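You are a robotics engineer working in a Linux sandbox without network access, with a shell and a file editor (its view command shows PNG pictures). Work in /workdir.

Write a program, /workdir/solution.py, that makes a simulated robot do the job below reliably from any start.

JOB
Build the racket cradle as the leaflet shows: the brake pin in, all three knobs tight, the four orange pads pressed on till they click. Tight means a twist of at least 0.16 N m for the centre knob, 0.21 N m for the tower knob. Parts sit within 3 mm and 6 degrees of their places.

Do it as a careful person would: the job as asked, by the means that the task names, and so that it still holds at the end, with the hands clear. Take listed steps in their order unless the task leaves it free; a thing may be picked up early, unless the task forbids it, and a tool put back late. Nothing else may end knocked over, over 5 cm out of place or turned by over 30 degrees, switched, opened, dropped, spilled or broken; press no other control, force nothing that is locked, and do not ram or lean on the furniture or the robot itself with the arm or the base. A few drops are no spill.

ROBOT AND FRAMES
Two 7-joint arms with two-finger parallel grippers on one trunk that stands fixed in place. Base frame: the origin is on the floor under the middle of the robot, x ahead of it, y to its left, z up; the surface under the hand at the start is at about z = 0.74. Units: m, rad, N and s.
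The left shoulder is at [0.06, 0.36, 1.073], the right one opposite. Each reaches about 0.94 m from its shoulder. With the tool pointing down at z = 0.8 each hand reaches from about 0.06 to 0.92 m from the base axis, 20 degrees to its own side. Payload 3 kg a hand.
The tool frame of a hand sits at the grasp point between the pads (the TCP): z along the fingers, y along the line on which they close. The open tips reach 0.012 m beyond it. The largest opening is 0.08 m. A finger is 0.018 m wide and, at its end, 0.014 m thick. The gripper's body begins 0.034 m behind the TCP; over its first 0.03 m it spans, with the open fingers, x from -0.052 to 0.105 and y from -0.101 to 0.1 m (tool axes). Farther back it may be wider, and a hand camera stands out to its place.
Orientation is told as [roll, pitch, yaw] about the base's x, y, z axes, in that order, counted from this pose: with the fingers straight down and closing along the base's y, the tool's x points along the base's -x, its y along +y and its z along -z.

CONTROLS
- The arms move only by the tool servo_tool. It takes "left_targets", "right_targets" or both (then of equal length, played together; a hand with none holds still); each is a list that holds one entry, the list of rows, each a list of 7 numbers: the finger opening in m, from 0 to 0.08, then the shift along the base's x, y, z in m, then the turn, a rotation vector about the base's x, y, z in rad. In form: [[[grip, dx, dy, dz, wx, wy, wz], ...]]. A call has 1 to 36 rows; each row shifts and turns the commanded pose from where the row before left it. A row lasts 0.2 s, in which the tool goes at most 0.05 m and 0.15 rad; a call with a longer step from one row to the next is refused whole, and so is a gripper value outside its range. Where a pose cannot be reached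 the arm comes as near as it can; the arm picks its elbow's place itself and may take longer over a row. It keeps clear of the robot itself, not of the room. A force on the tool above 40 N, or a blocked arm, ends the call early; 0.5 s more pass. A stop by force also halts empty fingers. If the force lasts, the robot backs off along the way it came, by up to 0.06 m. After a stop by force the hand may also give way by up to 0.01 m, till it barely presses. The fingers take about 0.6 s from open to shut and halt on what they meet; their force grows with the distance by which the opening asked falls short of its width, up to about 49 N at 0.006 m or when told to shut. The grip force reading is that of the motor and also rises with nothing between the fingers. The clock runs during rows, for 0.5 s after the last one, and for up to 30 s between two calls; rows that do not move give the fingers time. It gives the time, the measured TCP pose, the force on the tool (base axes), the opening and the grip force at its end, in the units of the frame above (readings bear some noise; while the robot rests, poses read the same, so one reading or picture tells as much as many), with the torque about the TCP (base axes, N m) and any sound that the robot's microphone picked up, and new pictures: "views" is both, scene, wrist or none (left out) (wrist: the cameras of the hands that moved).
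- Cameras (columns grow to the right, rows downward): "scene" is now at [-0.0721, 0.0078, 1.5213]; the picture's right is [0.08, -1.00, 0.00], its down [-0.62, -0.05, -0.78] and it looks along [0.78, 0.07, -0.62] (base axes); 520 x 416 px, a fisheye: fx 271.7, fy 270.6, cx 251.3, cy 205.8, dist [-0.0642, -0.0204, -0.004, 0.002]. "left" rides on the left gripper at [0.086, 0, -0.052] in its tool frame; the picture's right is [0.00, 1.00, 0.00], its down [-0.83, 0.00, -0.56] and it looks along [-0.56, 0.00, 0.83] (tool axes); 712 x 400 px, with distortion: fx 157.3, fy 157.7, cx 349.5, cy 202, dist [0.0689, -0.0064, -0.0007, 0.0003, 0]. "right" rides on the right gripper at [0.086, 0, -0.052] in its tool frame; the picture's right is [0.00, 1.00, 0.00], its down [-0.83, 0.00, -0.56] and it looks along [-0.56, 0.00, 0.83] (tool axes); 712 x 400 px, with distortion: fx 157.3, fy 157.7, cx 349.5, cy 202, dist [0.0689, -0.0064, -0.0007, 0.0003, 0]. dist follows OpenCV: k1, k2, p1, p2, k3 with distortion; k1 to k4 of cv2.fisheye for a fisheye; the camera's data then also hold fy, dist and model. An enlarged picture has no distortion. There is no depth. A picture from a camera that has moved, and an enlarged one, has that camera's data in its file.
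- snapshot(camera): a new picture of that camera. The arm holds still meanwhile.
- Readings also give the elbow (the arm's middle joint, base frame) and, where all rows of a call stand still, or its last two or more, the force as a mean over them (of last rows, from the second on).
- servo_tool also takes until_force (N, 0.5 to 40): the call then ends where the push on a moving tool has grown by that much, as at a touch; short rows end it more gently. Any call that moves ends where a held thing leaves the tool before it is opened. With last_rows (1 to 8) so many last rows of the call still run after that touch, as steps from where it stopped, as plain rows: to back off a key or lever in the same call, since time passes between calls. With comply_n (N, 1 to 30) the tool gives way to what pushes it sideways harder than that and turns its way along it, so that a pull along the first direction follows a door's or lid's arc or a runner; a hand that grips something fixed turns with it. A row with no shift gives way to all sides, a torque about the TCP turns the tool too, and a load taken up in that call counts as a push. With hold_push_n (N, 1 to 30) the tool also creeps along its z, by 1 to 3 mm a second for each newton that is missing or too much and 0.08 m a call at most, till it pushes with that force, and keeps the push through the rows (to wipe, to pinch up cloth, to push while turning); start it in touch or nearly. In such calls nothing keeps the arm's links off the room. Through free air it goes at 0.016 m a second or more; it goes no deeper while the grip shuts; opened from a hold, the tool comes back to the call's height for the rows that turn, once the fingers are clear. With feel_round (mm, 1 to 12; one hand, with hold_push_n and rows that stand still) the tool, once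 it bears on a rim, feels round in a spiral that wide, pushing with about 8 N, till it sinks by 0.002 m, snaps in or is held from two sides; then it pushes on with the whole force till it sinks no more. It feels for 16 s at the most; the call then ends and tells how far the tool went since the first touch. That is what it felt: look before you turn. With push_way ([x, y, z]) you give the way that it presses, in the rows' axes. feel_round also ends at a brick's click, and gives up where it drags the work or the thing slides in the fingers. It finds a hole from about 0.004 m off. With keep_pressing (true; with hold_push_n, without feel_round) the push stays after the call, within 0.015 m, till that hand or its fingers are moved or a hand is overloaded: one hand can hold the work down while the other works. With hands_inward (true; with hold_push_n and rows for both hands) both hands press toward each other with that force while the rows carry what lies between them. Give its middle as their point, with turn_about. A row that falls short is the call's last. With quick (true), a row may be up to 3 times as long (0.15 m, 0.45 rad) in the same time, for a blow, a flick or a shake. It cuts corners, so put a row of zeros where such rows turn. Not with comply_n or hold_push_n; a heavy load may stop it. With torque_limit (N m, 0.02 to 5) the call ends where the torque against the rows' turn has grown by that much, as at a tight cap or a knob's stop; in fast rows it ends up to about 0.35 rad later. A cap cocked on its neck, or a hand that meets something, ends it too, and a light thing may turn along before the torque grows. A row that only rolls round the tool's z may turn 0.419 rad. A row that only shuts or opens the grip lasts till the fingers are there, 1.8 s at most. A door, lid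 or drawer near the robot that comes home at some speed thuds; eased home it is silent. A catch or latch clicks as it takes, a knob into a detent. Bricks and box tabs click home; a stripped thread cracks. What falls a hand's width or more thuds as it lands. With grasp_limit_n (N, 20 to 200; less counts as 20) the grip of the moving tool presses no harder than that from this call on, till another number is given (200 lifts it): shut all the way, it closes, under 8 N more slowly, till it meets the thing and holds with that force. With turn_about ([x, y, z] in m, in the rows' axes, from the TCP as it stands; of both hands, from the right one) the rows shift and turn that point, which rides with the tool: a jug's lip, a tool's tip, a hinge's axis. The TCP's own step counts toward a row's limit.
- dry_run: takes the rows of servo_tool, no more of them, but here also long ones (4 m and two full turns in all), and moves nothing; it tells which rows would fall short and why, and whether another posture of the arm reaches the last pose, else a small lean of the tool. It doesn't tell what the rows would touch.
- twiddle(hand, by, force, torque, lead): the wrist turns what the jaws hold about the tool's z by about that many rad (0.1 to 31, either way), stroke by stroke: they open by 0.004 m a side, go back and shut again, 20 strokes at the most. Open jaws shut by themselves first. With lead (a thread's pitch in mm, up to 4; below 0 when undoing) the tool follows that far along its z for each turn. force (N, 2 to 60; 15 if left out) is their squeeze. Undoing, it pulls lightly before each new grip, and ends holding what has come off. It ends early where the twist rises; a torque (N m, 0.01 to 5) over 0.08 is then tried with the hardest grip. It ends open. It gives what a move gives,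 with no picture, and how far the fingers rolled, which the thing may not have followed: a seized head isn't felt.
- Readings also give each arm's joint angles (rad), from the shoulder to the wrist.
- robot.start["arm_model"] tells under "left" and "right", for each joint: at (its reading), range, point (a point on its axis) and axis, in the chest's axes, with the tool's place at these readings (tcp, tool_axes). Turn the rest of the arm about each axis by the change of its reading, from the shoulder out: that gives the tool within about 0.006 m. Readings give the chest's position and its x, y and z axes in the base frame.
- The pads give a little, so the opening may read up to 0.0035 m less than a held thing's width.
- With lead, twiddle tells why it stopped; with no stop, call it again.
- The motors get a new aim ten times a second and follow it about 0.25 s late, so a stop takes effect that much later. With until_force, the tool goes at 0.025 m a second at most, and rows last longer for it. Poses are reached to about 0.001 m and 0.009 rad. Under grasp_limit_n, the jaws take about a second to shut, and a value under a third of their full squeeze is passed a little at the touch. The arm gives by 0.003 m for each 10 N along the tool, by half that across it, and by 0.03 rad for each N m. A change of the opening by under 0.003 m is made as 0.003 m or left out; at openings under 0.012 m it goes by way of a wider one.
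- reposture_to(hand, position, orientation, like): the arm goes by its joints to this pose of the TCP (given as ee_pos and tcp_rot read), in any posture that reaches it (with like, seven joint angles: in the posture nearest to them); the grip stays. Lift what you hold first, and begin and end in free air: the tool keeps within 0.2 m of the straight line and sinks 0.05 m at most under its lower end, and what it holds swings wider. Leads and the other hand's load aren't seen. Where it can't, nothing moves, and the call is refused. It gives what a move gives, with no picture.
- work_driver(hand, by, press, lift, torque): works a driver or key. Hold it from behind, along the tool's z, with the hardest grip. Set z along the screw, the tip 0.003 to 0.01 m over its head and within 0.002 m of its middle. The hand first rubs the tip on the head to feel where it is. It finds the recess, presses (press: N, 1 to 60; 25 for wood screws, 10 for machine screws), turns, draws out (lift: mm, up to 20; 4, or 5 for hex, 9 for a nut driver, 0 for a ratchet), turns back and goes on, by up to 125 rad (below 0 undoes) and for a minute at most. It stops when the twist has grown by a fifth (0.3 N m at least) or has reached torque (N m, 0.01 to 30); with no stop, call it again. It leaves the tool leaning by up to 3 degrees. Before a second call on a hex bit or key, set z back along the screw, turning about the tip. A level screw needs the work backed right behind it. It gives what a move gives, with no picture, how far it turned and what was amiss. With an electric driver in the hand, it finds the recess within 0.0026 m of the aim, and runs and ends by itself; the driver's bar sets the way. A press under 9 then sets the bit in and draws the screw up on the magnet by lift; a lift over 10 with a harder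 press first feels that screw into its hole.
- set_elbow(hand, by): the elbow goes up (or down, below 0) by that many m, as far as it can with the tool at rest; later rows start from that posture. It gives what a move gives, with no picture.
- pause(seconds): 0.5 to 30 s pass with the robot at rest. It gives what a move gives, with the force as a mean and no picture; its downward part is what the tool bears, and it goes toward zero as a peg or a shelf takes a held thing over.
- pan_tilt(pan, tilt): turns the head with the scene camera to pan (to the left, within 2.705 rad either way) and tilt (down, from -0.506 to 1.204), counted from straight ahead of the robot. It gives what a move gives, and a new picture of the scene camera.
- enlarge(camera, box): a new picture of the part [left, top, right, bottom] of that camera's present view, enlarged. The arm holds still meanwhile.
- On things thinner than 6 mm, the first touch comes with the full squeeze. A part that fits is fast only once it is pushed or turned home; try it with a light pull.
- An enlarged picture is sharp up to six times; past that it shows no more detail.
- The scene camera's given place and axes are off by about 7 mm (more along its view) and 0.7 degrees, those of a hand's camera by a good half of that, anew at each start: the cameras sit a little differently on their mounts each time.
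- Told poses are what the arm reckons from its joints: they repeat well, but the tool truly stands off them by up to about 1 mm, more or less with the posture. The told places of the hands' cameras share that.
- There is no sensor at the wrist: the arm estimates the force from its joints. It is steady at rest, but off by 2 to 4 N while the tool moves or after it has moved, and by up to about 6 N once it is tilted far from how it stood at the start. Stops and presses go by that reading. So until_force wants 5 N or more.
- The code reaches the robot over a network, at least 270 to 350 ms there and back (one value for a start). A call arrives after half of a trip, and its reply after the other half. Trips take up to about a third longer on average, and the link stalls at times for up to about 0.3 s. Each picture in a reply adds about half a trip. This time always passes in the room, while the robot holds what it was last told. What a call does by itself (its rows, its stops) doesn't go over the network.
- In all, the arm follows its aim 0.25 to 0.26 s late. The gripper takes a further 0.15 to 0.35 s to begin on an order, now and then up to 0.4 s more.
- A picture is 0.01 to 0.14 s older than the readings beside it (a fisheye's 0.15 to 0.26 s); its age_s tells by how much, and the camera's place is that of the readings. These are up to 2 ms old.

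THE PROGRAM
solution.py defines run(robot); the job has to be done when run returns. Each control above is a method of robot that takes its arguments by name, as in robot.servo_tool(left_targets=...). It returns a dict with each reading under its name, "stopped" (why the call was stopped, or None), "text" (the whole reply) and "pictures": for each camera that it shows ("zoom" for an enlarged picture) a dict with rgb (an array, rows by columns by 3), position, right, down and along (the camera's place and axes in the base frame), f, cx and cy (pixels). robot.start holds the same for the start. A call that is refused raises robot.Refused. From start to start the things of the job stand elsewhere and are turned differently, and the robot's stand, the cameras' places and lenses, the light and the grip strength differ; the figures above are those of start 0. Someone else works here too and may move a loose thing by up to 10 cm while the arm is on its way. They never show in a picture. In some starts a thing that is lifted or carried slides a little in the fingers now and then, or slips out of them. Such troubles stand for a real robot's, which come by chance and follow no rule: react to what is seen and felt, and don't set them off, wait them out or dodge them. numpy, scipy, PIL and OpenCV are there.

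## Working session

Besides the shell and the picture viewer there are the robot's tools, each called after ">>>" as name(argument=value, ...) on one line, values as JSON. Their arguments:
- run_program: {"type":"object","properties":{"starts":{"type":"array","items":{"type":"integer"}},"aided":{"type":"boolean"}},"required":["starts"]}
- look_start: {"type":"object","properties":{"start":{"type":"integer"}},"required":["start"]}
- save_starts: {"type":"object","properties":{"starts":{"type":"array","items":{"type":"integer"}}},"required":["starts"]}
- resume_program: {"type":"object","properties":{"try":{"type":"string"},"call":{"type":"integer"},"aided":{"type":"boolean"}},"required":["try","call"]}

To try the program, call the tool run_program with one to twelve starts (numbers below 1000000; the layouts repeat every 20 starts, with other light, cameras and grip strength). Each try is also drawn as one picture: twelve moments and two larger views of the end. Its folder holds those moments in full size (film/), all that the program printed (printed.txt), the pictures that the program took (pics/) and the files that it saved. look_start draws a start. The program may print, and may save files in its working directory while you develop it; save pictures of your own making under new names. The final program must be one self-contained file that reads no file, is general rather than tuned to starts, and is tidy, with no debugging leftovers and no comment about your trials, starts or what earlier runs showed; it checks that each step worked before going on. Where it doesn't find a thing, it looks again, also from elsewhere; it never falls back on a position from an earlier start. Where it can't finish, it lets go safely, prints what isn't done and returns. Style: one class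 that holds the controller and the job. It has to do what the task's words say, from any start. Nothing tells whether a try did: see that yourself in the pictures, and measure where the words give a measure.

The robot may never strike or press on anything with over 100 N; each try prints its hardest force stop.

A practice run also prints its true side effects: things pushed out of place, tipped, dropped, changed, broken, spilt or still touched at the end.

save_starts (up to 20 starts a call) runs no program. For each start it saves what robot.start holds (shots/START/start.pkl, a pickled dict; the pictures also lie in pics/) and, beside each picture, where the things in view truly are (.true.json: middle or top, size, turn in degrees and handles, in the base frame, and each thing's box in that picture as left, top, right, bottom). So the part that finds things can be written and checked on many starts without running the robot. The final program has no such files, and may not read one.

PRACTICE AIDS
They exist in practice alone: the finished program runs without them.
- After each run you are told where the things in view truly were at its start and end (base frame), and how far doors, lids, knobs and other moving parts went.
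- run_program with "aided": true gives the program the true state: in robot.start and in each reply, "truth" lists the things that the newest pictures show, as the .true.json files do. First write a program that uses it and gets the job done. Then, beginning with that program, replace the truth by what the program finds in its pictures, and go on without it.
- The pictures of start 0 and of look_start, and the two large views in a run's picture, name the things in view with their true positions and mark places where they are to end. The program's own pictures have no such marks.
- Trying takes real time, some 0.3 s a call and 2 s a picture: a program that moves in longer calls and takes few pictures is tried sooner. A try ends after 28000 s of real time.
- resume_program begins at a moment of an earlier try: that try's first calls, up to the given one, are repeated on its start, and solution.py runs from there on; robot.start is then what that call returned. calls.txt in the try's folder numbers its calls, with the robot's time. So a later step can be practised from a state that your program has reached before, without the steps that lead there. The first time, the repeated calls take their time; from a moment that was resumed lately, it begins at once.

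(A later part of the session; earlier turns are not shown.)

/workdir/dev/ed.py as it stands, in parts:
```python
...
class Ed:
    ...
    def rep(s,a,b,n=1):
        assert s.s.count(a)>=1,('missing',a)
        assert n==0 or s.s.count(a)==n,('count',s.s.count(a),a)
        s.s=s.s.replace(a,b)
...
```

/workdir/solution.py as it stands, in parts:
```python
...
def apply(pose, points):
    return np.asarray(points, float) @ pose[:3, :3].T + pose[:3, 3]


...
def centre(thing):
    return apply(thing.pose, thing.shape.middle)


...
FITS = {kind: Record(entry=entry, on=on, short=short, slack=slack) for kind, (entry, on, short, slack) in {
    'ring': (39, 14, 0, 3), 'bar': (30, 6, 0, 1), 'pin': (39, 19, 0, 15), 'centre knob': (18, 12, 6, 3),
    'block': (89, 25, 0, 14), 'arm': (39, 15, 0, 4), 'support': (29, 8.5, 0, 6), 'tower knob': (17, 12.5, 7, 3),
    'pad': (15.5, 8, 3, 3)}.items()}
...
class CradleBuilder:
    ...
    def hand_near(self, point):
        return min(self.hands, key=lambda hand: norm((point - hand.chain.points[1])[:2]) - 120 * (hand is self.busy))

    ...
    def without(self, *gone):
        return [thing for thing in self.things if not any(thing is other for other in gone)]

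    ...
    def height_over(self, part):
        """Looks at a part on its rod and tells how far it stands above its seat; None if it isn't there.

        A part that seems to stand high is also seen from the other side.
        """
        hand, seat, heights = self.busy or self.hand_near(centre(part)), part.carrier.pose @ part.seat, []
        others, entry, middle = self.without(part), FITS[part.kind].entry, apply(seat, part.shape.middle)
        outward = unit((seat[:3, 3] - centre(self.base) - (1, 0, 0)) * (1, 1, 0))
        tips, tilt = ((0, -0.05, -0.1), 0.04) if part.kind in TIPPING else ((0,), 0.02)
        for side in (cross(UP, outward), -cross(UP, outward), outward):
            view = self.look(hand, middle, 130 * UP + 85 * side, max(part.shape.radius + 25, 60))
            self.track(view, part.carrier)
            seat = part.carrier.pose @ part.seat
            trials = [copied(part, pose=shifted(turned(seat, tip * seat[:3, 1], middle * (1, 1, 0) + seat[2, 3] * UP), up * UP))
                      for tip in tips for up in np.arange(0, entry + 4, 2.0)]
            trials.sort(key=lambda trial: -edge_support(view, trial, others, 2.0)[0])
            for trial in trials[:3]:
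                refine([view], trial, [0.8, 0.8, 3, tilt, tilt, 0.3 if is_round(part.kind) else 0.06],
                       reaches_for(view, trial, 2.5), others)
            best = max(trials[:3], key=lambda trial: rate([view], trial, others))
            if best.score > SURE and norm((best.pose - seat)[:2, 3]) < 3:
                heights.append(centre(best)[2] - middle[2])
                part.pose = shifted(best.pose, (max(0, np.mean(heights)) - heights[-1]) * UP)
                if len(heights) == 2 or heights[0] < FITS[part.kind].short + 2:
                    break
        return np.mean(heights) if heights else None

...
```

```bash
cd /workdir; cat src/d_finding.py; cat dev/mk.py
```

```text
# ---------------------------------------------------------------------------------- finding things

TABLE_TINT = np.array([0.13, 0.27])
TABLE_WIDTH = 1330.0
FAR = 1100.0


def within(view, bounds):
    """Tells which pixels look at the part of the table between two corners."""
    grid = np.stack(np.meshgrid(np.arange(0, view.size[0], 4), np.arange(0, view.size[1], 4)), -1)
    ground = on_level(view, grid, TABLE + 10)[..., :2]
    mask = ((ground > bounds[0]) & (ground < bounds[1])).all(-1).astype(np.uint8)
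    return cv2.resize(mask, tuple(view.size), interpolation=cv2.INTER_NEAREST) > 0


def tints(rgb):
    """log(red / green) and log(green / blue) of each pixel, and its lightness."""
    level = np.log(cv2.GaussianBlur(rgb.astype(np.float32), (0, 0), 1.0) + 6)
    return level[..., :2] - level[..., 1:], level[..., 1]


def bare_table(view, bounds, things):
    """Tells which pixels look at the table within the bounds, well clear of all known things."""
    bare = within(view, bounds).astype(np.uint8)
    for thing in (*view.screens, *things):
        outline(view, thing, bare, 0)
    return cv2.erode(bare, np.ones((11, 11))) > 0


def table_tint(view, bounds, things):
    """The tint of the bare table in this camera, against which all colours are told."""
    usable = bare_table(view, bounds + [[20], [-20]], things) & (view.rgb.max(2) < 248) & (view.rgb[..., 1] > 90)
    values = tints(view.rgb)[0][usable][::5]
    tint = np.percentile(values, 40, axis=0) if len(values) > 100 else TABLE_TINT
    for width in (0.1, 0.07, 0.05, 0.04):
        near = values[norm(values - tint) < width]
        tint = np.median(near, 0) if len(near) > 30 else tint
    return tint


def without_holes(mask):
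    outlines, family = cv2.findContours(mask.astype(np.uint8), cv2.RETR_CCOMP, cv2.CHAIN_APPROX_SIMPLE)
    holes = [hole for hole, parent in zip(outlines, family[0, :, 3] if outlines else [])
             if parent >= 0 and cv2.contourArea(hole) < 0.4 * cv2.contourArea(outlines[parent])]
    return cv2.drawContours(mask.astype(np.uint8), holes, -1, 1, -1) > 0


def colour_masks(view, tint):
    values, light = tints(view.rgb)
    red, yellow = values[..., 0] - tint[0], values[..., 1] - tint[1]
    light = light - np.percentile(light[::4, ::4], 80)
    blown = view.rgb[..., 1] > 248
    glare = blown & (view.rgb[..., 2] < 238)
    plain = (red + yellow < -0.11) & (yellow < -0.06) & (yellow > -0.4) & (red > -0.22) & ~glare
    green = (red < -0.17 - 0.2 * np.maximum(yellow - 0.4, 0)) & (yellow > -0.13)
    black = plain & (light < -0.2) | (light < -1.5) & (np.abs(red) < 0.17) & (np.abs(yellow) < 0.33)
    return {'green': green,
            'blue': (yellow < -0.36) & (red < 0),
            'yellow': (yellow > 0.22) & (red < 0.1 + 0.05 * yellow) & ~green,
            'orange': (red > 0.27) & (red + yellow > 0.68) & (red < 0.45 + 0.4 * yellow) & (light > -2),
            'red': without_holes((red > 0.5) & (red > 0.45 + 0.4 * yellow)),
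            'wood': (red > 0.11) & (red < 0.36) & (yellow > 0.05) & (yellow < 0.55),
            'room': (red > -0.17) & (red < 0.075) & (np.abs(yellow) < 0.085) | glare,
            'black': without_holes(black), 'white': without_holes(plain & (light > -0.8)),
            'grey': plain & ~blown, 'metal': plain, 'paper': plain & ~blown & (light > -0.8),
            'vague': plain | (light < -1.2)}


def outline(view, thing, canvas, value, colour=None, origin=(0, 0), scale=1.0):
    """Paints the thing's solids, or those of one colour, as the view shows them."""
    for solid in thing.shape.solids:
        if colour in (None, solid.colour):
            corners = apply(thing.pose, solid.corners)
            if ((corners - view.pose[:3, 3]) @ view.pose[:3, 2]).max() > 5:
                pixels = np.clip((project(view, corners) - origin) * scale, -4000, 4000)
                cv2.fillConvexPoly(canvas, cv2.convexHull((pixels * 8).astype(np.int32)), value, cv2.LINE_8, 3)
    return canvas


def plan_view(view, corners, cell):
    """A camera at the view's place that looks straight down on the table between two corners."""
    plan = Record(pose=frame(view.pose[:3, 3], np.diag([1.0, -1, -1])), f=(view.pose[2, 3] - TABLE) / cell, axis=0)
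    pixels = project(plan, np.c_[corners, [TABLE, TABLE]])
    plan.axis, plan.size = -pixels.min(0), np.ptp(pixels, axis=0).astype(int)
    plan.source = project(view, on_level(plan, np.dstack(np.meshgrid(*map(np.arange, plan.size))), TABLE))
    return plan


def floor_at(point, things):
    """The height of the table, tray or base plate under a point."""
    height = TABLE
    for thing in things:
        if thing.kind in ('base', *TRAYS):
            plate = thing.shape.solids[0].corners.max(0)
            if (np.abs(apply(inverse(thing.pose), point)[:2]) < plate[:2]).all():
                height = max(height, thing.pose[2, 3] + plate[2])
    return height


def resting(shape, axes, spot, things):
    """The pose in which a shape with these axes rests with its middle over the spot."""
    place = np.r_[spot[:2], 0] - axes @ shape.middle
    place[2] = floor_at(np.r_[spot[:2], TABLE], things) - (shape.corners @ axes[2]).min()
    return frame(place, axes)


def grounded(thing, things):
    """The thing's pose, put exactly on its floor if it is nearly there."""
    gap = min(corner[2] - floor_at(corner, things) for corner in apply(thing.pose, thing.shape.corners))
    return shifted(thing.pose, -gap * UP * (abs(gap) < 2.5))


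def resting_on_sight(view, shape, axes, pixel, things):
    pose = resting(shape, axes, on_level(view, pixel, TABLE + 20), things)
    for _ in range(2):
        pose = resting(shape, axes, on_level(view, pixel, apply(pose, shape.middle)[2]), things)
    return pose


def rest_axes(shape, step):
    for index, (rest, period) in enumerate(shape.rests):
        for yaw in np.arange(0, max(period, 1e-3) - 1e-6, step):
            yield index, rot(0, 0, yaw) @ rest


def outline_guesses(view, kind, patch, evidence, things):
    """Slides the outline of every resting pose over a patch of pixels, and rates the best overlap of each."""
    shape = SHAPES[kind]
    colours = sorted({solid.colour for solid in shape.solids}, key=lambda colour: colour != shape.colour)
    ground = on_level(view, patch, TABLE)
    spot = np.median(ground, 0)
    cell = min(shape.radius / 22, 1.2 if kind == 'pin' else 5)
    room = 1.5 * shape.radius * np.array([[-1], [1]])
    plan = plan_view(view, np.percentile(ground[:, :2], (1, 99), axis=0) + room, cell)
    window = np.dstack([cv2.remap(evidence(colour), plan.source.astype(np.float32), None, cv2.INTER_LINEAR)
                        for colour in colours])
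    guesses = []
    for rest, axes in rest_axes(shape, 0.175 if kind == 'pin' else np.clip(9 / shape.radius, 0.06, 0.26)):
        thing = thing_of(kind, resting_on_sight(plan, shape, axes, project(plan, spot), things))
        pixels = project(plan, apply(thing.pose, shape.corners))
        corner = pixels.min(0)
        label = np.zeros(np.minimum(np.ptp(pixels, axis=0) + 2, plan.size).astype(int)[::-1], np.uint8)
        for index, colour in enumerate(colours, 1):
            outline(plan, thing, label, index, colour, corner)
        stamp = np.dstack([label == index + 1 for index in range(len(colours))]).astype(np.float32)
        _, overlap, _, at = cv2.minMaxLoc(cv2.matchTemplate(window, stamp, cv2.TM_CCORR))
        if overlap > 0.12 * (label == 1).sum():
            thing.pose = resting_on_sight(plan, shape, axes, project(plan, centre(thing)) + at - corner, things)
            thing.rest, thing.score = rest, overlap
            guesses.append(thing)
    return guesses


def agreement(view, thing, things):
    """The share of a thing's edges that the picture bears out; a part that hardly shows gets little."""
    found, expected = edge_support(view, thing, things, max(1.2, 0.3 / pixel_size(view, centre(thing))))
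    if thing.kind not in FIXTURES and not thing.carrier:
        expected = max(expected, 0.6 * len(facing_edges(thing.shape, apply(inverse(thing.pose), view.pose[:3, 3]))))
    return found / (expected + 6)


def colour_share(view, thing, things):
    area = outline(view, thing, np.zeros(view.size[::-1] // 2, np.uint8), 1, thing.shape.colour, scale=0.5)
    for other in (*view.screens, *things):
        if other is not thing and other.kind not in FIXTURES and centre(other)[2] > centre(thing)[2]:
            outline(view, other, area, 0, scale=0.5)
    filled = view.masks[thing.shape.colour][::2, ::2][:area.shape[0], :area.shape[1]][area > 0]
    return filled.sum() / (len(filled) + 1)


def clash(thing, things):
    """The share of a loose part's surface that lies well inside other things."""
    points = apply(thing.pose, thing.shape.skin[::3])
    buried = np.zeros(len(points), bool)
    for other in things if thing.kind in PARTS and not thing.carrier else []:
        near = norm(centre(other) - centre(thing)) < other.shape.radius + thing.shape.radius
        if near and other is not thing and other.kind not in TRAYS:
            buried |= inside(other.shape.solids, apply(inverse(other.pose), points), -2.5)
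    return buried.mean()


def rate(views, thing, things):
    """Rates a pose by its edges, by the colour within its outline and by the room that it has."""
    thing.score = np.mean([agreement(view, thing, things) * min(1.0, 0.25 + colour_share(view, thing, things))
                           for view in views]) * (1 - min(0.6, 2 * clash(thing, things)))
    return thing.score


def shown_share(view, thing, things):
    facing = facing_edges(thing.shape, apply(inverse(thing.pose), view.pose[:3, 3]))
    return len(visible_edges(view, thing, things)) / (len(facing) + 1)


def settle(views, thing, things, doubt=3.0):
    """Fits a thing as it rests and, if it is loose, as leaning too; keeps the clearly better fit."""
    reaches = reaches_for(views[0], thing, doubt)
    height, tilt = (0.01, 1e-4) if thing.kind in FIXTURES else (0.1 if len(views) == 1 else 0.6, 0.002)
    refine(views, thing, [2 * doubt, 2 * doubt, height, tilt, tilt, 0.3], reaches, things)
    if rate(views, thing, things) > 0.2 and thing.kind not in FIXTURES:
        free, others = copied(thing), [other for other in things if other is not thing]
        refine(views, free, [5, 5, 4, 0.25, 0.25, 0.3], reaches, others)
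        sunk = TABLE - apply(free.pose, free.shape.corners)[:, 2].min()
        if rate(views, free, others) > thing.score + 0.04 and sunk < 3:
            thing.pose, thing.score = free.pose, free.score
    return thing.score


def hole_contrast(view, thing, z):
    """How much darker the middle of a round part's end face at height z is than the face around it."""
    outward = thing.pose[:3, 2] * np.sign(z - thing.shape.middle[2])
    if unit(view.pose[:3, 3] - apply(thing.pose, (0, 0, z))) @ outward < 0.12:
        return None
    spots = [project(view, apply(thing.pose, np.c_[circle(radius, count=12), np.full(12, z)])) for radius in (1.8, 7)]
    inner, outer = (sample(view.tones[..., 0], spot[None]) for spot in spots)
    return 1 - np.median(inner) / np.median(outer)


def find_hole_end(views, pad):
    """Turns a pad's pose end for end if the views show its hole at the top, or none at the bottom."""
    doubts = [side * (contrast - 0.08) for view in views for side, z in ((-1, 0), (1, 2 * pad.shape.middle[2]))
              if (contrast := hole_contrast(view, pad, z)) is not None]
    if sum(doubts) > 0:
        pad.pose = pad.pose @ turned(np.eye(4), (HALF_TURN, 0, 0), pad.shape.middle)


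def best_fit(view, guesses, things):
    """Of the guesses with the best outlines, refines those whose edges agree most and returns the best."""
    for thing in guesses:
        thing.score *= 1 - min(0.5, clash(thing, things))
    guesses = sorted(guesses, key=lambda thing: -thing.score)
    first = {thing.rest: thing for thing in guesses[::-1] if thing.score > 0.6 * guesses[0].score}
    guesses = [thing for thing in guesses[:24] if thing.score > 0.8 * guesses[0].score]
    rough = {}
    for thing in guesses:
        found, expected = edge_support(view, thing, things, max(1.5, 1.0 / pixel_size(view, centre(thing))))
        rough[id(thing)] = found / (expected + 6) + 0.5 * thing.score / guesses[0].score
    finalists = {id(thing): thing for thing in (*sorted(guesses, key=lambda t: -rough[id(t)])[:4], *first.values())}
    doubt = np.clip(0.08 * guesses[0].shape.radius, 3, 10)
    return max(finalists.values(), key=lambda thing: settle([view], thing, things, doubt))


def detect(view, kind, things, bounds, least=0.42):
    """Finds the things of a kind that the view shows within the bounds, apart from those already known."""
    shape, found = SHAPES[kind], []
    taken = np.zeros(view.size[::-1], np.uint8)
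    for thing in (*view.screens, *things):
        if thing.kind == 'base' and shape.colour != 'green':
            outline(view, thing, outline(view, thing, taken, 1, 'yellow'), 1, 'metal')
        elif thing.kind not in TRAYS:
            outline(view, thing, taken, 1)
    allowed = within(view, bounds)
    spent = ~allowed

    def evidence(colour):
        against = -1.0 * view.masks['room'] if kind in FIXTURES else np.where(view.masks['vague'], -0.25, -1.0)
        weight = (0.5, -0.1) if colour == 'metal' else (np.where(patch | (colour != shape.colour), 1.0, 0.4), against)
        return np.where(covered, 0, np.where(view.masks[colour] & allowed, *weight)).astype(np.float32)

    for _ in range(2 * shape.count + 4):
        covered = cv2.dilate(taken, np.ones((3, 3))) > 0
        mask = (view.masks[shape.colour] & ~covered & ~spent).astype(np.uint8)
        mask = cv2.morphologyEx(cv2.morphologyEx(mask, cv2.MORPH_OPEN, np.ones((3, 3))), cv2.MORPH_CLOSE, np.ones((5, 5)))
        count, labels, stats, middles = cv2.connectedComponentsWithStats(mask)
        ground = on_level(view, middles[1:], TABLE + 15) if count > 1 else []
        sizes = [area * pixel_size(view, spot) ** 2 * (sight(view, middle) @ view.pose[:3, 2]) / shape.area
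                 for area, spot, middle in zip(stats[1:, 4], ground, middles[1:])]
        fitting = [index for index, size in enumerate(sizes, 1) if 0.15 < size < 7 and stats[index, 4] > 20]
        if not fitting or len(found) > shape.count:
            break
        index = min(fitting, key=lambda i: abs(np.log(sizes[i - 1])))
        patch = labels == index
        guesses = outline_guesses(view, kind, np.argwhere(patch)[::3, ::-1], evidence, things)
        best = best_fit(view, guesses, [*things, *found]) if guesses else None
        if best and best.score > least:
            found.append(best)
            taken |= cv2.dilate(outline(view, best, np.zeros_like(taken), 1), np.ones((3, 3)))
        if not best or best.score <= least or sizes[index - 1] < 1.3:
            spent |= patch
    return sorted(found, key=lambda thing: -thing.score)


def detect_on(shelf, view, kind, things):
    """Finds the things of a kind that have come to rest on a mounted bar or arm, by taking its top for the table."""
    def sunk(thing, by):
        return copied(thing, pose=shifted(thing.pose, -by * UP))

    rise = apply(shelf.pose, shelf.shape.solids[0].corners)[:, 2].max() - TABLE
    lowered = copied(sunk(view, rise), screens=[sunk(screen, rise) for screen in view.screens])
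    above = [sunk(thing, rise) for thing in things if thing.kind in PARTS and thing.pose[2, 3] > shelf.pose[2, 3] + 5]
    corners, top = apply(shelf.pose, shelf.shape.corners)[:, :2], widened(height_map([shelf]), 4)
    found = detect(lowered, kind, above, np.array([corners.min(0) - 30, corners.max(0) + 30]), 0.5)
    return [sunk(thing, -rise) for thing in found if under(top, centre(thing)[None])[0] > TABLE]


def fit_held(view, part, tool, things):
    """The pose in which a held part appears, or None; it may have slid downward or swung about the line between the pads."""
    line, pivot = tool[:3, 1], tool[:3, 3]
    down, due = downward(line), len(visible_edges(view, part))
    trials = [(0.04 * bool(sink) + 0.07 * bool(turn), sink, turn)
              for sink in (0, 3, 6, 10, 15, -3, -6) for turn in (0, 1e-3, 0.12, -0.12, 0.27, -0.27)]
    best, best_score = None, 0.3
    for handicap, sink, turn in sorted(trials):
        trial = copied(part, pose=shifted(turned(part.pose, turn * line, pivot), sink * down))
        doubt = [2, 0.02 if part.kind in SOFT else 0.5, 2, 0.003, 0.1 if turn else 0.003, 0.006]
        refine([view], trial, doubt, reaches_for(view, trial, 2.2 if handicap else 1.5), things, tool[:3, :3], pivot)
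        found, expected = edge_support(view, trial, things, max(1.2, 0.3 / pixel_size(view, centre(trial))))
        score = found / (max(expected, 0.9 * due) + 6) - handicap
        if score > best_score:
            best, best_score = trial.pose, score
        if best_score > 0.62:
            break
    return best


def find_leaflet(view, things, bounds):
    """Finds the leaflet by its foot: the straight near edge of a patch of paper with print on it."""
    free = bare_table(view, bounds, things)
    paper = view.masks['paper'] & free
    marks = (cv2.morphologyEx(tints(view.rgb)[1], cv2.MORPH_BLACKHAT, np.ones((9, 9))) > 0.08) & free
    marks &= cv2.dilate(paper.astype(np.uint8), np.ones((5, 5))) > 0
    printed = cv2.morphologyEx(marks.astype(np.uint8), cv2.MORPH_CLOSE, np.ones((35, 35)))
    mask = cv2.erode(printed, np.ones((9, 9))) | (paper & cv2.dilate(printed, np.ones((41, 41))))
    mask = cv2.morphologyEx(cv2.morphologyEx(mask, cv2.MORPH_OPEN, np.ones((5, 5))), cv2.MORPH_CLOSE, np.ones((9, 9)))
    found = []
    for patch in cv2.findContours(mask, cv2.RETR_EXTERNAL, cv2.CHAIN_APPROX_NONE)[0]:
        ground = on_level(view, patch[:, 0], TABLE)
        turns = [ground @ rot(0, 0, yaw) for yaw in np.arange(-40, 41) / 80]
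        feet = [points[points[:, 0] < points[:, 0].min() + 12] for points in turns]
        best = int(np.argmax([np.exp((foot[:, 0].min() - foot[:, 0]) / 12).sum() for foot in feet]))
        axes, foot = rot(0, 0, (best - 40) / 80), feet[best]
        found.append(thing_of('leaflet', frame(axes @ (foot.min(0) + foot.max(0)) / 2, axes)))
        found[-1].score = 1 - abs(np.ptp(foot[:, 1]) / np.ptp(SHAPES['leaflet'].corners[:, 1]) - 1)
    return sorted([thing for thing in found if thing.score > 0.5], key=lambda thing: -thing.score)


def table_bounds(views, base):
    """The table's near right and far left corner, from the place and the length of its front edge."""
    xs, ys = np.arange(centre(base)[0] - 50, 100, -3.0), centre(base)[1] + np.arange(-1000, 1001, 10.0)
    cells = np.stack(np.meshgrid(xs, ys, TABLE, indexing='ij'), -1)[:, :, 0]
    drop = np.zeros((len(xs) - 8, len(ys)))
    for view in views:
        pixels = project(view, cells)
        light = np.log(sample(view.tones[..., 1], pixels))
        drop = np.maximum(drop, (light[:-8] - light[8:]) * in_picture(view, pixels[8:]))
    strength = np.percentile(drop[:, 50:140], 30, axis=1)
    rows = np.flatnonzero(strength >= 0.7 * strength.max())
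    row = int(np.median(rows[rows < rows[0] + 10]))
    edge = cv2.morphologyEx((drop[row] > 0.3 * strength[row]).astype(np.uint8), cv2.MORPH_CLOSE, np.ones((25, 1)))
    gaps = np.r_[0, np.flatnonzero(edge == 0), len(ys) - 1]
    right, left = ys[gaps[gaps < 100].max()] + 5, ys[gaps[gaps > 100].min()] - 5
    return np.array([(xs[row + 4], right), (FAR, np.clip(right + TABLE_WIDTH, left - 30, left + 120))])


"""mk.py [final] [resume=path] [stop=n] : builds solution.py from src"""
import sys,glob,subprocess
code=''.join(open(f).read() for f in sorted(glob.glob('/workdir/src/*.py')))
open('/workdir/build.py','w').write(code)
a=dict(x.split('=') if '=' in x else (x,1) for x in sys.argv[1:])
if 'final' not in a:
    app=open('/workdir/dev/appendix.py').read()
    if 'resume' in a: app=app.replace('RESUME = None','RESUME = %r'%('/workdir/runs/'+a['resume']))
    if 'stop' in a: app=app.replace('STOP_AFTER = None','STOP_AFTER = '+a['stop'])
    code+=app
    if 'extra' in a: code+=open('/workdir/dev/'+a['extra']).read()
compile(code,'solution.py','exec')
open('/workdir/solution.py','w').write(code)
print('built',len(code.split('\n')),'lines',a)
```

```bash
cd /workdir; python - <<'E'
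exec(open('/workdir/dev/ed.py').read())
with Ed('f_job') as e:
    e.rep("""        hand, seat, heights = self.busy or self.hand_near(centre(part)), part.carrier.pose @ part.seat, []
        others, entry, middle = self.without(part), FITS[part.kind].entry, apply(seat, part.shape.middle)
""","""        hand, seat, heights = self.busy or self.hand_near(centre(part)), part.carrier.pose @ part.seat, []
        others, entry, middle = self.without(part), FITS[part.kind].entry, apply(seat, part.shape.middle)
""")
    e.rep("""            seat = part.carrier.pose @ part.seat
            trials =""","""            seat = part.carrier.pose @ part.seat
            middle = apply(seat, part.shape.middle)
            trials =""")
E
python dev/mk.py final; python -m pyflakes solution.py; python -m pycodestyle --max-line-length=120 solution.py | tail -5; awk 'length>120{print FILENAME": "FNR": "length}' src/*.py | wc -l;  awk 'length>120{print FILENAME":"FNR": "$0}' src/*.py; cat dev/ed.py; cat dev/appendix.py
```

```text
built 2278 lines {'final': 1}
57
src/b_models.py:78:               column('orange', 8.5, 13, 18, tip=12, edges='s', pitch=2), column('orange', 12, 18, 26, edges='fs', pitch=2),
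src/d_finding.py:262:         mask = cv2.morphologyEx(cv2.morphologyEx(mask, cv2.MORPH_OPEN, np.ones((3, 3))), cv2.MORPH_CLOSE, np.ones((5, 5)))
src/d_finding.py:296:     """The pose in which a held part appears, or None; it may have slid downward or swung about the line between the pads."""
src/e_reach.py:44:         slopes = np.hstack([cross(posture.axes, posture.tool[:3, 3] - posture.points) / 1000, posture.axes]) * free[:, None]
src/e_reach.py:110: HAND_CORNERS = np.vstack([box_points((-31, 31), (-102, 102), (-100, -36), 110), box_points((80, 108), (-14, 14), (-76, -45), 40)])
src/e_reach.py:116:     return np.vstack([PALM] + [(FINGER + (0, opening / 2, 0)) * (1, side, 1) for opening in openings for side in (-1, 1)])
src/e_reach.py:120:     """Points on the underside and the flanks of the arm; the elbow is broad, and the forearm bows toward the robot's middle."""
src/e_reach.py:254:                     rise = max(0, 1.2 + max(overlap(with_part, apply(tool, opened)), overlap(without, apply(tool, shut))))
src/f_job.py:7: REACH = {'tower knob': (365, 770), 'pad': (365, 820)}  # How near to a shoulder and how far from it these can be fastened.
src/f_job.py:104:         if stopped := self.play(hand, poses_between(self.tool(hand), shifted(self.tool(hand), by * UP), step=12))['stopped']:
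src/f_job.py:131:         """Tells whether the arm keeps off the table's things, the wall, the lamp, both shoulders and the other hand's home."""
src/f_job.py:165:                 postures = end and [posture_of(hand.chain, between) for between in np.linspace(joints, end.joints, count)]
src/f_job.py:219:         """Takes a hand out of the other's way: to its home, or a little ahead of it where the elbow has no room there."""
src/f_job.py:228:         """An enlarged picture of the ball around a point, or of all that the hand's camera sees, once the arm is at rest."""
src/f_job.py:233:             local = apply(inverse(tool @ hand.camera @ hand.mount), point + radius * np.r_[np.eye(3)[:2], -np.eye(3)[:2],
src/f_job.py:242:         view = view_of(self.call('enlarge', camera=hand.name, box=corners)['pictures']['zoom'], tool @ hand.camera, hand.mount)
src/f_job.py:288:         return [thing for thing in self.things if thing.kind in PARTS and not thing.carrier and kind in (None, thing.kind)]
src/f_job.py:338:         """Looks for the missing parts of a kind where they were last seen and on the trays; if none shows, everywhere."""
src/f_job.py:340:         for place in [centre(part) for part in self.loose(kind) if part.score < SURE] + self.last_seen[kind][:-5:-1] + trays:
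src/f_job.py:343:         grid = [np.array([x, y, TABLE]) for x in np.arange(near + 100, 950, 190) for y in np.linspace(right + 130, left - 150, 6)]
src/f_job.py:403:         """Finds the bar and the leaflet behind the base; if the leaflet doesn't show, all room behind the bar is shunned."""
src/f_job.py:419:             found = [thing for view in views for thing in detect(view, kind, self.without(*self.of(kind)), bounds, 0.35)]
src/f_job.py:436:         marks = [thing for thing in self.loose() if thing.kind in wanted and thing.score > 0.5 and lean(thing.pose) < 0.1]
src/f_job.py:467:         costs = np.array([awkward + self.effort(hand, puts) + self.effort(hand, takes)[:, None] + 0.2 * (hand is not self.busy)
src/f_job.py:478:                 cost, rise = min((0.6 * index + 0.08 * rise + BLOCKED * (rise > least), rise) for index, rise in enumerate(rises))
src/f_job.py:505:         return [grip for grip in grips if any(self.effort(hand, grip.tool) < BLOCKED and self.reaches(hand, grip.tool, ground)
src/f_job.py:517:         spots = np.stack(np.meshgrid(np.arange(self.bounds[0, 0] + 50, 860, 20), np.arange(right[1] - 80, left[1] + 81, 20),
src/f_job.py:524:         costs = (norm(spots - centre(part)) + 3 * np.maximum(reach.max(0) - 740, 0) + 5 * np.maximum(340 - reach.min(0), 0)
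src/f_job.py:529:             if (all(norm((spot - centre(other))[:2]) > 60 for other in chosen) and points[:, 0].min() > self.bounds[0, 0] + 30
src/f_job.py:549:                 for tips in [] if alike(place, part.pose) else ([(0, 0, 0)], 0.27 * np.r_[np.eye(3)[:2], -np.eye(3)[:2]]):
src/f_job.py:586:         gains = [grips_without(thing) - grips_without(*(other for other in near if other is not thing)) for thing in near]
src/f_job.py:595:         for x, y, turn in itertools.product(range(-15, -136, -20), (0, 25, -25, 50, -50), (0, 0.12, -0.12, 0.25, -0.25)):
src/f_job.py:597:             if all(overlap(ground, apply(pose, bar.shape.skin)) < 1 for pose in poses_between(bar.pose, place, 10, 0.05)):
src/f_job.py:605:         """A plan for the least slide of the base that brings the seats of knobs and pads within reach; None if they are."""
src/f_job.py:623:             if all(overlap(ground, apply(pose, base.shape.skin)) < 1 for pose in poses_between(base.pose, place, 10, 0.08)):
src/f_job.py:632:         for tilt, spot, yaw in itertools.product((0, 0.35, -0.35, 0.7, -0.7), sorted(spots), np.arange(24) * np.pi / 12):
src/f_job.py:644:         low = height_map([thing for thing in others if apply(thing.pose, thing.shape.corners)[:, 2].min() < skin[:, 2].max()])
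src/f_job.py:708:         """Slides a part that no grip can get at into the open, under the fingertips; tells whether there was a way to."""
src/f_job.py:713:             if all(overlap(ground, apply(pose, points)) < -3 for pose in poses) and self.reaches(hand, poses[-1], ground):
src/f_job.py:735:         """Finds how the part sits in the fingers now; doubt tells how far it may have moved: level, between the pads, down.
src/f_job.py:740:         view = self.picture(hand, apply(self.tool(hand) @ hand.grasp, part.shape.middle), min(part.shape.radius + 8, 110))
src/f_job.py:774:         """Measures a thing of the cradle anew, if the view bears it out; tries it turned further until the fit is plain.
src/f_job.py:829:             end = max(fit.short - 1, 1 + overlap(self.ground(2), apply(above(0), hand_points(hand.room, hand.held_width))))
src/f_job.py:898:             trials = [copied(part, pose=shifted(turned(seat, tip * seat[:3, 1], middle * (1, 1, 0) + seat[2, 3] * UP), up * UP))
src/f_job.py:930:         """Presses on the top of a part with the fingertips; a far-stretched arm gives a long way before it bears down."""
src/f_job.py:939:         """Runs a knob down its thread, in strokes that keep the fingers clear of its neighbours; tells whether it got tight.
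src/f_job.py:941:         Where the cradle gives way, the hand circles round the knob in a stroke; the next one begins on that circle's middle.
src/f_job.py:943:         opening, across = 2 * knob.shape.corners[:, 0].max() + 15, knob.carrier.pose[:3, 1] * (knob.carrier is not self.base)
src/f_job.py:944:         hand, tool = self.from_above(apply(knob.pose, (0, 0, 16)) - height * UP, opening, np.linspace(0, -STROKE, 5), across)
src/f_job.py:947:         if any(self.feel_down(hand, shifted(tool, (height + up) * UP), step=step) > 4 for up, step in ((10, 4), (0, 2.5))):
src/f_job.py:977:             part = self.inspect(plans[index].hand if plans[index] else self.hand_near(centre(parts[index])), parts[index])
src/f_job.py:986:         """Brings a part that can't go straight to its seat to a better place, or else puts a neighbour out of its way."""
src/f_job.py:995:         elif not (any(self.put_aside(thing, centre(part)) for thing in (*self.hindrances(part), part)) or self.coax(part)):
src/f_job.py:1009:         """Moves those loose parts aside that the bar would come down on, or that the cradle would shut in as it grows."""
src/f_job.py:1012:             if part.kind == 'bar' or part.score < SURE or norm(centre(part) - centre(self.base)) > 320 + part.shape.radius:
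src/f_job.py:1029:         """Puts a part on its seat, given in the frame of the thing that carries it, unless one is there; then secures it."""
src/f_job.py:1119:                         and overlap(ground, apply(tool, self.outline_points(hand))) < 0 and self.reaches(hand, tool, ground)):
"""tiny edit helpers: with Ed('f_job') as e: e.rep(old,new); e.swap(start,end,new)"""
class Ed:
    def __init__(s,n): s.p='/workdir/'+(n if '.' in n else 'src/'+n+'.py')
    def __enter__(s): s.s=open(s.p).read(); return s
    def __exit__(s,t,*a):
        if t is None: open(s.p,'w').write(s.s)
    def rep(s,a,b,n=1):
        assert s.s.count(a)>=1,('missing',a)
        assert n==0 or s.s.count(a)==n,('count',s.s.count(a),a)
        s.s=s.s.replace(a,b)
    def swap(s,a,b,new):
        i=s.s.index(a); j=s.s.index(b,i+1); s.s=s.s[:i]+new+s.s[j:]


# ---- development appendix (not part of the final program)
import functools, os, pickle, time, traceback
STOP_AFTER = None
LOG = open('log.txt', 'w')
DEPTH = [0]


def say(*a):
    print('  ' * DEPTH[0] + ' '.join(str(x) for x in a), file=LOG, flush=True)


def ps(T):
    R = T[:3, :3]
    return '(%.1f %.1f %.1f | yaw %.1f lean %.1f)' % (*T[:3, 3], np.degrees(np.arctan2(R[1, 0], R[0, 0])), np.degrees(lean(T)))


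def ts(T):
    R = T[:3, :3]
    return '(%.1f %.1f %.1f | yaw %.1f slant %.1f)' % (*T[:3, 3], np.degrees(np.arctan2(-R[0, 1], R[1, 1])), np.degrees(slant(T)))


def short(x):
    if isinstance(x, Record):
        if hasattr(x, 'chain'): return x.name
        if hasattr(x, 'kind'): return '%s%s s%.2f' % (x.kind, ps(x.pose), getattr(x, 'score', 0))
        if hasattr(x, 'grip'): return 'plan[%s c%.2f take%s w%d o%d early%.1f seat%s]' % (x.hand.name, x.cost, ts(x.grip.tool), x.grip.width, x.grip.opening, x.early, ps(x.seat))
        return 'rec'
    if isinstance(x, np.ndarray):
        return (ts(x) if x[2, 2] < -0.3 else ps(x)) if x.shape == (4, 4) else str(np.round(x, 1).tolist()) if x.size < 7 else 'arr%s' % (x.shape,)
    if isinstance(x, (float, np.floating)): return '%.2f' % x
    if isinstance(x, (list, tuple)): return '[' + ', '.join(short(y) for y in x[:5]) + ']'
    if callable(x): return 'fn'
    return str(x)


def draw(v, things, scale=1):
    im = np.ascontiguousarray((255 * (v.rgb / 255) ** .75).astype(np.uint8)[:, :, ::-1])
    for t in things:
        E = visible_edges(v, t, things)
        if not len(E): continue
        m = match_edges(v, t.pose, E, 2)
        for u, w, d in zip(m.pixels, m.weight, m.miss):
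            cv2.circle(im, tuple(int(x) for x in u * 16), 14, (255, 255, 0) if w > .2 and abs(d) < 1.2 else (255, 0, 255), -1, cv2.LINE_AA, 4)
    return im


class Dev(CradleBuilder):
    count = 0
    pending = None
    usual = set('clock|chest position|chest axes|head pan, tilt'.split('|')) | {a + b for a in ('left_', 'right_') for b in 'ee_pos|tcp_rot|force|torque|gripper_width|grip_force|joint angles|elbow'.split('|')}
    shots = []

    def __init__(self, robot):
        if robot.start['clock'] > 1:
            self.robot, self.readings = robot, dict(robot.start)
        else:
            super().__init__(robot)

    def flush(self):
        if self.pending:
            v, tag = self.pending
            held = [copied(h.held, pose=v.screens[0].pose @ h.grasp) for h in self.hands if h.held and h.name == v.hand]
            rec = dict(told=v.told, n=v.n, tag=tag, hand=v.hand, mount=inverse(v.told) @ v.pose, tool=v.screens[0].pose, width=v.width, tint=v.tint, call=v.call, truth=v.truth,
                       things=[(t.kind, t.pose.copy(), t.score, bool(t.carrier)) for t in self.things], held=[(t.kind, t.pose) for t in held], bounds=self.bounds)
            self.shots.append(rec)
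            pickle.dump(self.shots, open('shots.pkl', 'wb'))
            self.pending = None

    def call(self, control, **a):
        self.flush()
        Dev.count += 1
        try:
            r = super().call(control, **a)
        except Exception as e:
            say('#%d' % Dev.count, control, 'REFUSED', e)
            raise
        self.last = r
        if control not in ('enlarge', 'pause'):
            n = a.get('hand') or ('left' if 'left_targets' in a else 'right')
            h = self.left if n == 'left' else self.right
            rows = a.get(n + '_targets', [[]])[0]
            opts = {k: v for k, v in a.items() if not k.endswith('targets') and k not in ('hand', 'like', 'position', 'orientation')}
            extra = [l for l in r['text'].split('\n') if l.strip() and (l.split(':')[0] not in self.usual) and not l.startswith(('truth', 'stopped')) and 'joints allow' not in l and 'mean force' not in l and 'stops so far' not in l and not l.startswith('hardest press')]
            say('#%d t%.0f' % (Dev.count, r['clock']), control[:7], n[0], len(rows), opts or '', ts(self.tool(h)), 'w%.1f' % self.width(h),
                'F%s' % np.round(r[n + '_force']).astype(int).tolist(), 'Tz%.2f' % r[n + '_torque'][2], 'q3 %.2f ey%.0f' % (r[n + '_joint angles'][2], r[n + '_elbow'][1] * 1000), (r['stopped'] or '').replace('the force on the tool changed by as much as was asked', 'TOUCH').split('; the commanded')[0], ' | '.join(extra)[:400])
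        return r

    def picture(self, hand, *a, **k):
        v = super().picture(hand, *a, **k)
        v.n, v.hand, v.width, v.tint, v.call, v.truth = len(self.shots), hand.name, self.width(hand), hand.tint, Dev.count, self.last.get('truth')
        tag = '/'.join(f.name for f in traceback.extract_stack() if f.name not in ('wrapped', 'picture', 'run', 'build', 'look', 'mount', 'insist', 'attempt', 'assemble') and 'solution' in f.filename)
        self.pending = v, tag
        say('#%d picture %d' % (Dev.count, v.n), tag)
        if v.truth:
            now = {(t['name'].split()[-1], tuple(np.round(np.array(t['centre']) * 1000).astype(int).tolist()), int(t['yaw']), int(t['tilt'])) for t in v.truth if 'centre' in t}
            if getattr(Dev, 'truths', None) and now - Dev.truths: say('TRUE', '; '.join('%s %s y%d t%d' % t for t in now - Dev.truths))
            Dev.truths = getattr(Dev, 'truths', set()) | now
        return v

    def mount(self, kind, *a, **k):
        self.flush()
        n = sum(bool(t.carrier) for t in self.things)
        state = {k: v for k, v in vars(self).items() if k not in ('robot', 'last', 'pending')}
        state['readings'] = {k: v for k, v in self.readings.items() if k not in ('pictures', 'truth')}
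        pickle.dump(state, open('state_%04d.pkl' % Dev.count, 'wb'))
        say('=== STEP', n, kind, 'resume at call', Dev.count, 'cpu %.0f' % time.process_time())
        if STOP_AFTER is not None and n >= STOP_AFTER:
            raise LookupError('dev stop')
        return super().mount(kind, *a, **k)

    def survey(self):
        if self.robot.start['clock'] > 1:
            import glob
            def miss(f):
                r = pickle.load(open(f, 'rb'))['readings']
                return sum(np.abs(np.subtract(r[k], self.robot.start[k])).sum() for k in ('left_joint angles', 'right_joint angles')) + abs(r['clock'] - self.robot.start['clock']) / 1000
            RESUME = min(glob.glob('/workdir/runs/*_%s/state_*.pkl' % os.getcwd().split('_')[-1])[::-1], key=miss)
            say('resumed from', RESUME, miss(RESUME))
            self.last_seen, self.blanks = {k: [] for k in PARTS}, {k: [] for k in PARTS}
            vars(self).update(pickle.load(open(RESUME, 'rb')))
            self.readings.update(self.robot.start)
            Dev.count = int(RESUME[-8:-4])
            for t in self.things: t.shape = SHAPES[t.kind]
            for h in self.hands: h.bias = getattr(h, 'bias', np.zeros(3))
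            self.clicks = 0
            for t in self.things:
                if t.kind in TIPPING and t.carrier and getattr(t, 'seat', None) is None:
                    x = np.sign(apply(inverse(t.carrier.pose), t.pose[:3, 3])[0])
                    t.seat = frame((160 * x, 0, 62 if t.kind == 'arm' else 72), rot(0, 0, 0 if x > 0 else np.pi))
            for t in self.of('tower knob'):
                if t.carrier: self.flatten(t)
            return
        super().survey()
        for h in self.hands: say('mount', h.name, np.round(h.mount[:3, 3], 2), np.round(rotvec(h.mount[:3, :3]) * 1000, 1), h.tint)
        say('bounds', self.bounds.round().tolist())
        for t in self.things: say('  found', short(t))


def traced(name):
    f = getattr(Dev, name)

    @functools.wraps(f)
    def wrapped(self, *a, **k):
        say('>', name, *[short(x) for x in a])
        DEPTH[0] += 1
        t = time.process_time()
        try:
            r = f(self, *a, **k)
        except Exception as e:
            say('!', type(e).__name__, e)
            raise
        finally:
            DEPTH[0] -= 1
        after = [short(x) for x in a if isinstance(x, Record) and hasattr(x, 'kind')] if name in AFTER else []
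        if name == 'measure_grasp': after = [ps(self.tool(a[0]) @ a[0].grasp), 'in tool', np.round(a[0].grasp[:3, 3], 2), np.round(np.degrees(rotvec(a[0].grasp[:3, :3] @ FINGERS_DOWN)), 1), 'bias', np.round(a[0].bias, 1)]
        if name == 'gauge_grasp': after = ['bias', np.round(a[0].bias, 2), 'in tool', np.round(a[0].grasp[:3, 3], 2)]
        if r is not None or after or time.process_time() - t > 1:
            say('<', name, '' if r is None else short(r), *after, 'cpu %.1f' % (time.process_time() - t) if time.process_time() - t > 1 else '')
        return r
    setattr(Dev, name, wrapped)


AFTER = ('inspect', 'track', 'height_over', 'take')
QUIET = set('insist askew missing credible sure take_tint assemble attempt foreseen touches outlets plan viewpoint access cost_of in_reach free_places withdraw arrive draw_up check_hold has_room reaches legs route swing_to call tool joints width play move feel_down lift jaws ground posture_for outline_points routes picture hand_near of loose without effort new_hand carry_along steps build travel look flush survey free_spots'.split())
for _name in [n for n in dir(CradleBuilder) if not n.startswith('_') and n not in QUIET and callable(getattr(CradleBuilder, n)) and not isinstance(vars(CradleBuilder).get(n), staticmethod)]:
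    traced(_name)


def run(robot):
    dev = Dev(robot)
    try:
        dev.build()
    except Exception:
        say(traceback.format_exc())
        print(traceback.format_exc()[-700:])
    dev.flush()
    for t in dev.things: say('  end', short(t))
    import resource
    print('calls', Dev.count, 'clock %.0f' % dev.readings['clock'], 'cpu %.0f' % time.process_time(), 'MB', resource.getrusage(0).ru_maxrss // 1000)
python3.13: No module named pyflakes
python3.13: No module named pycodestyle
```

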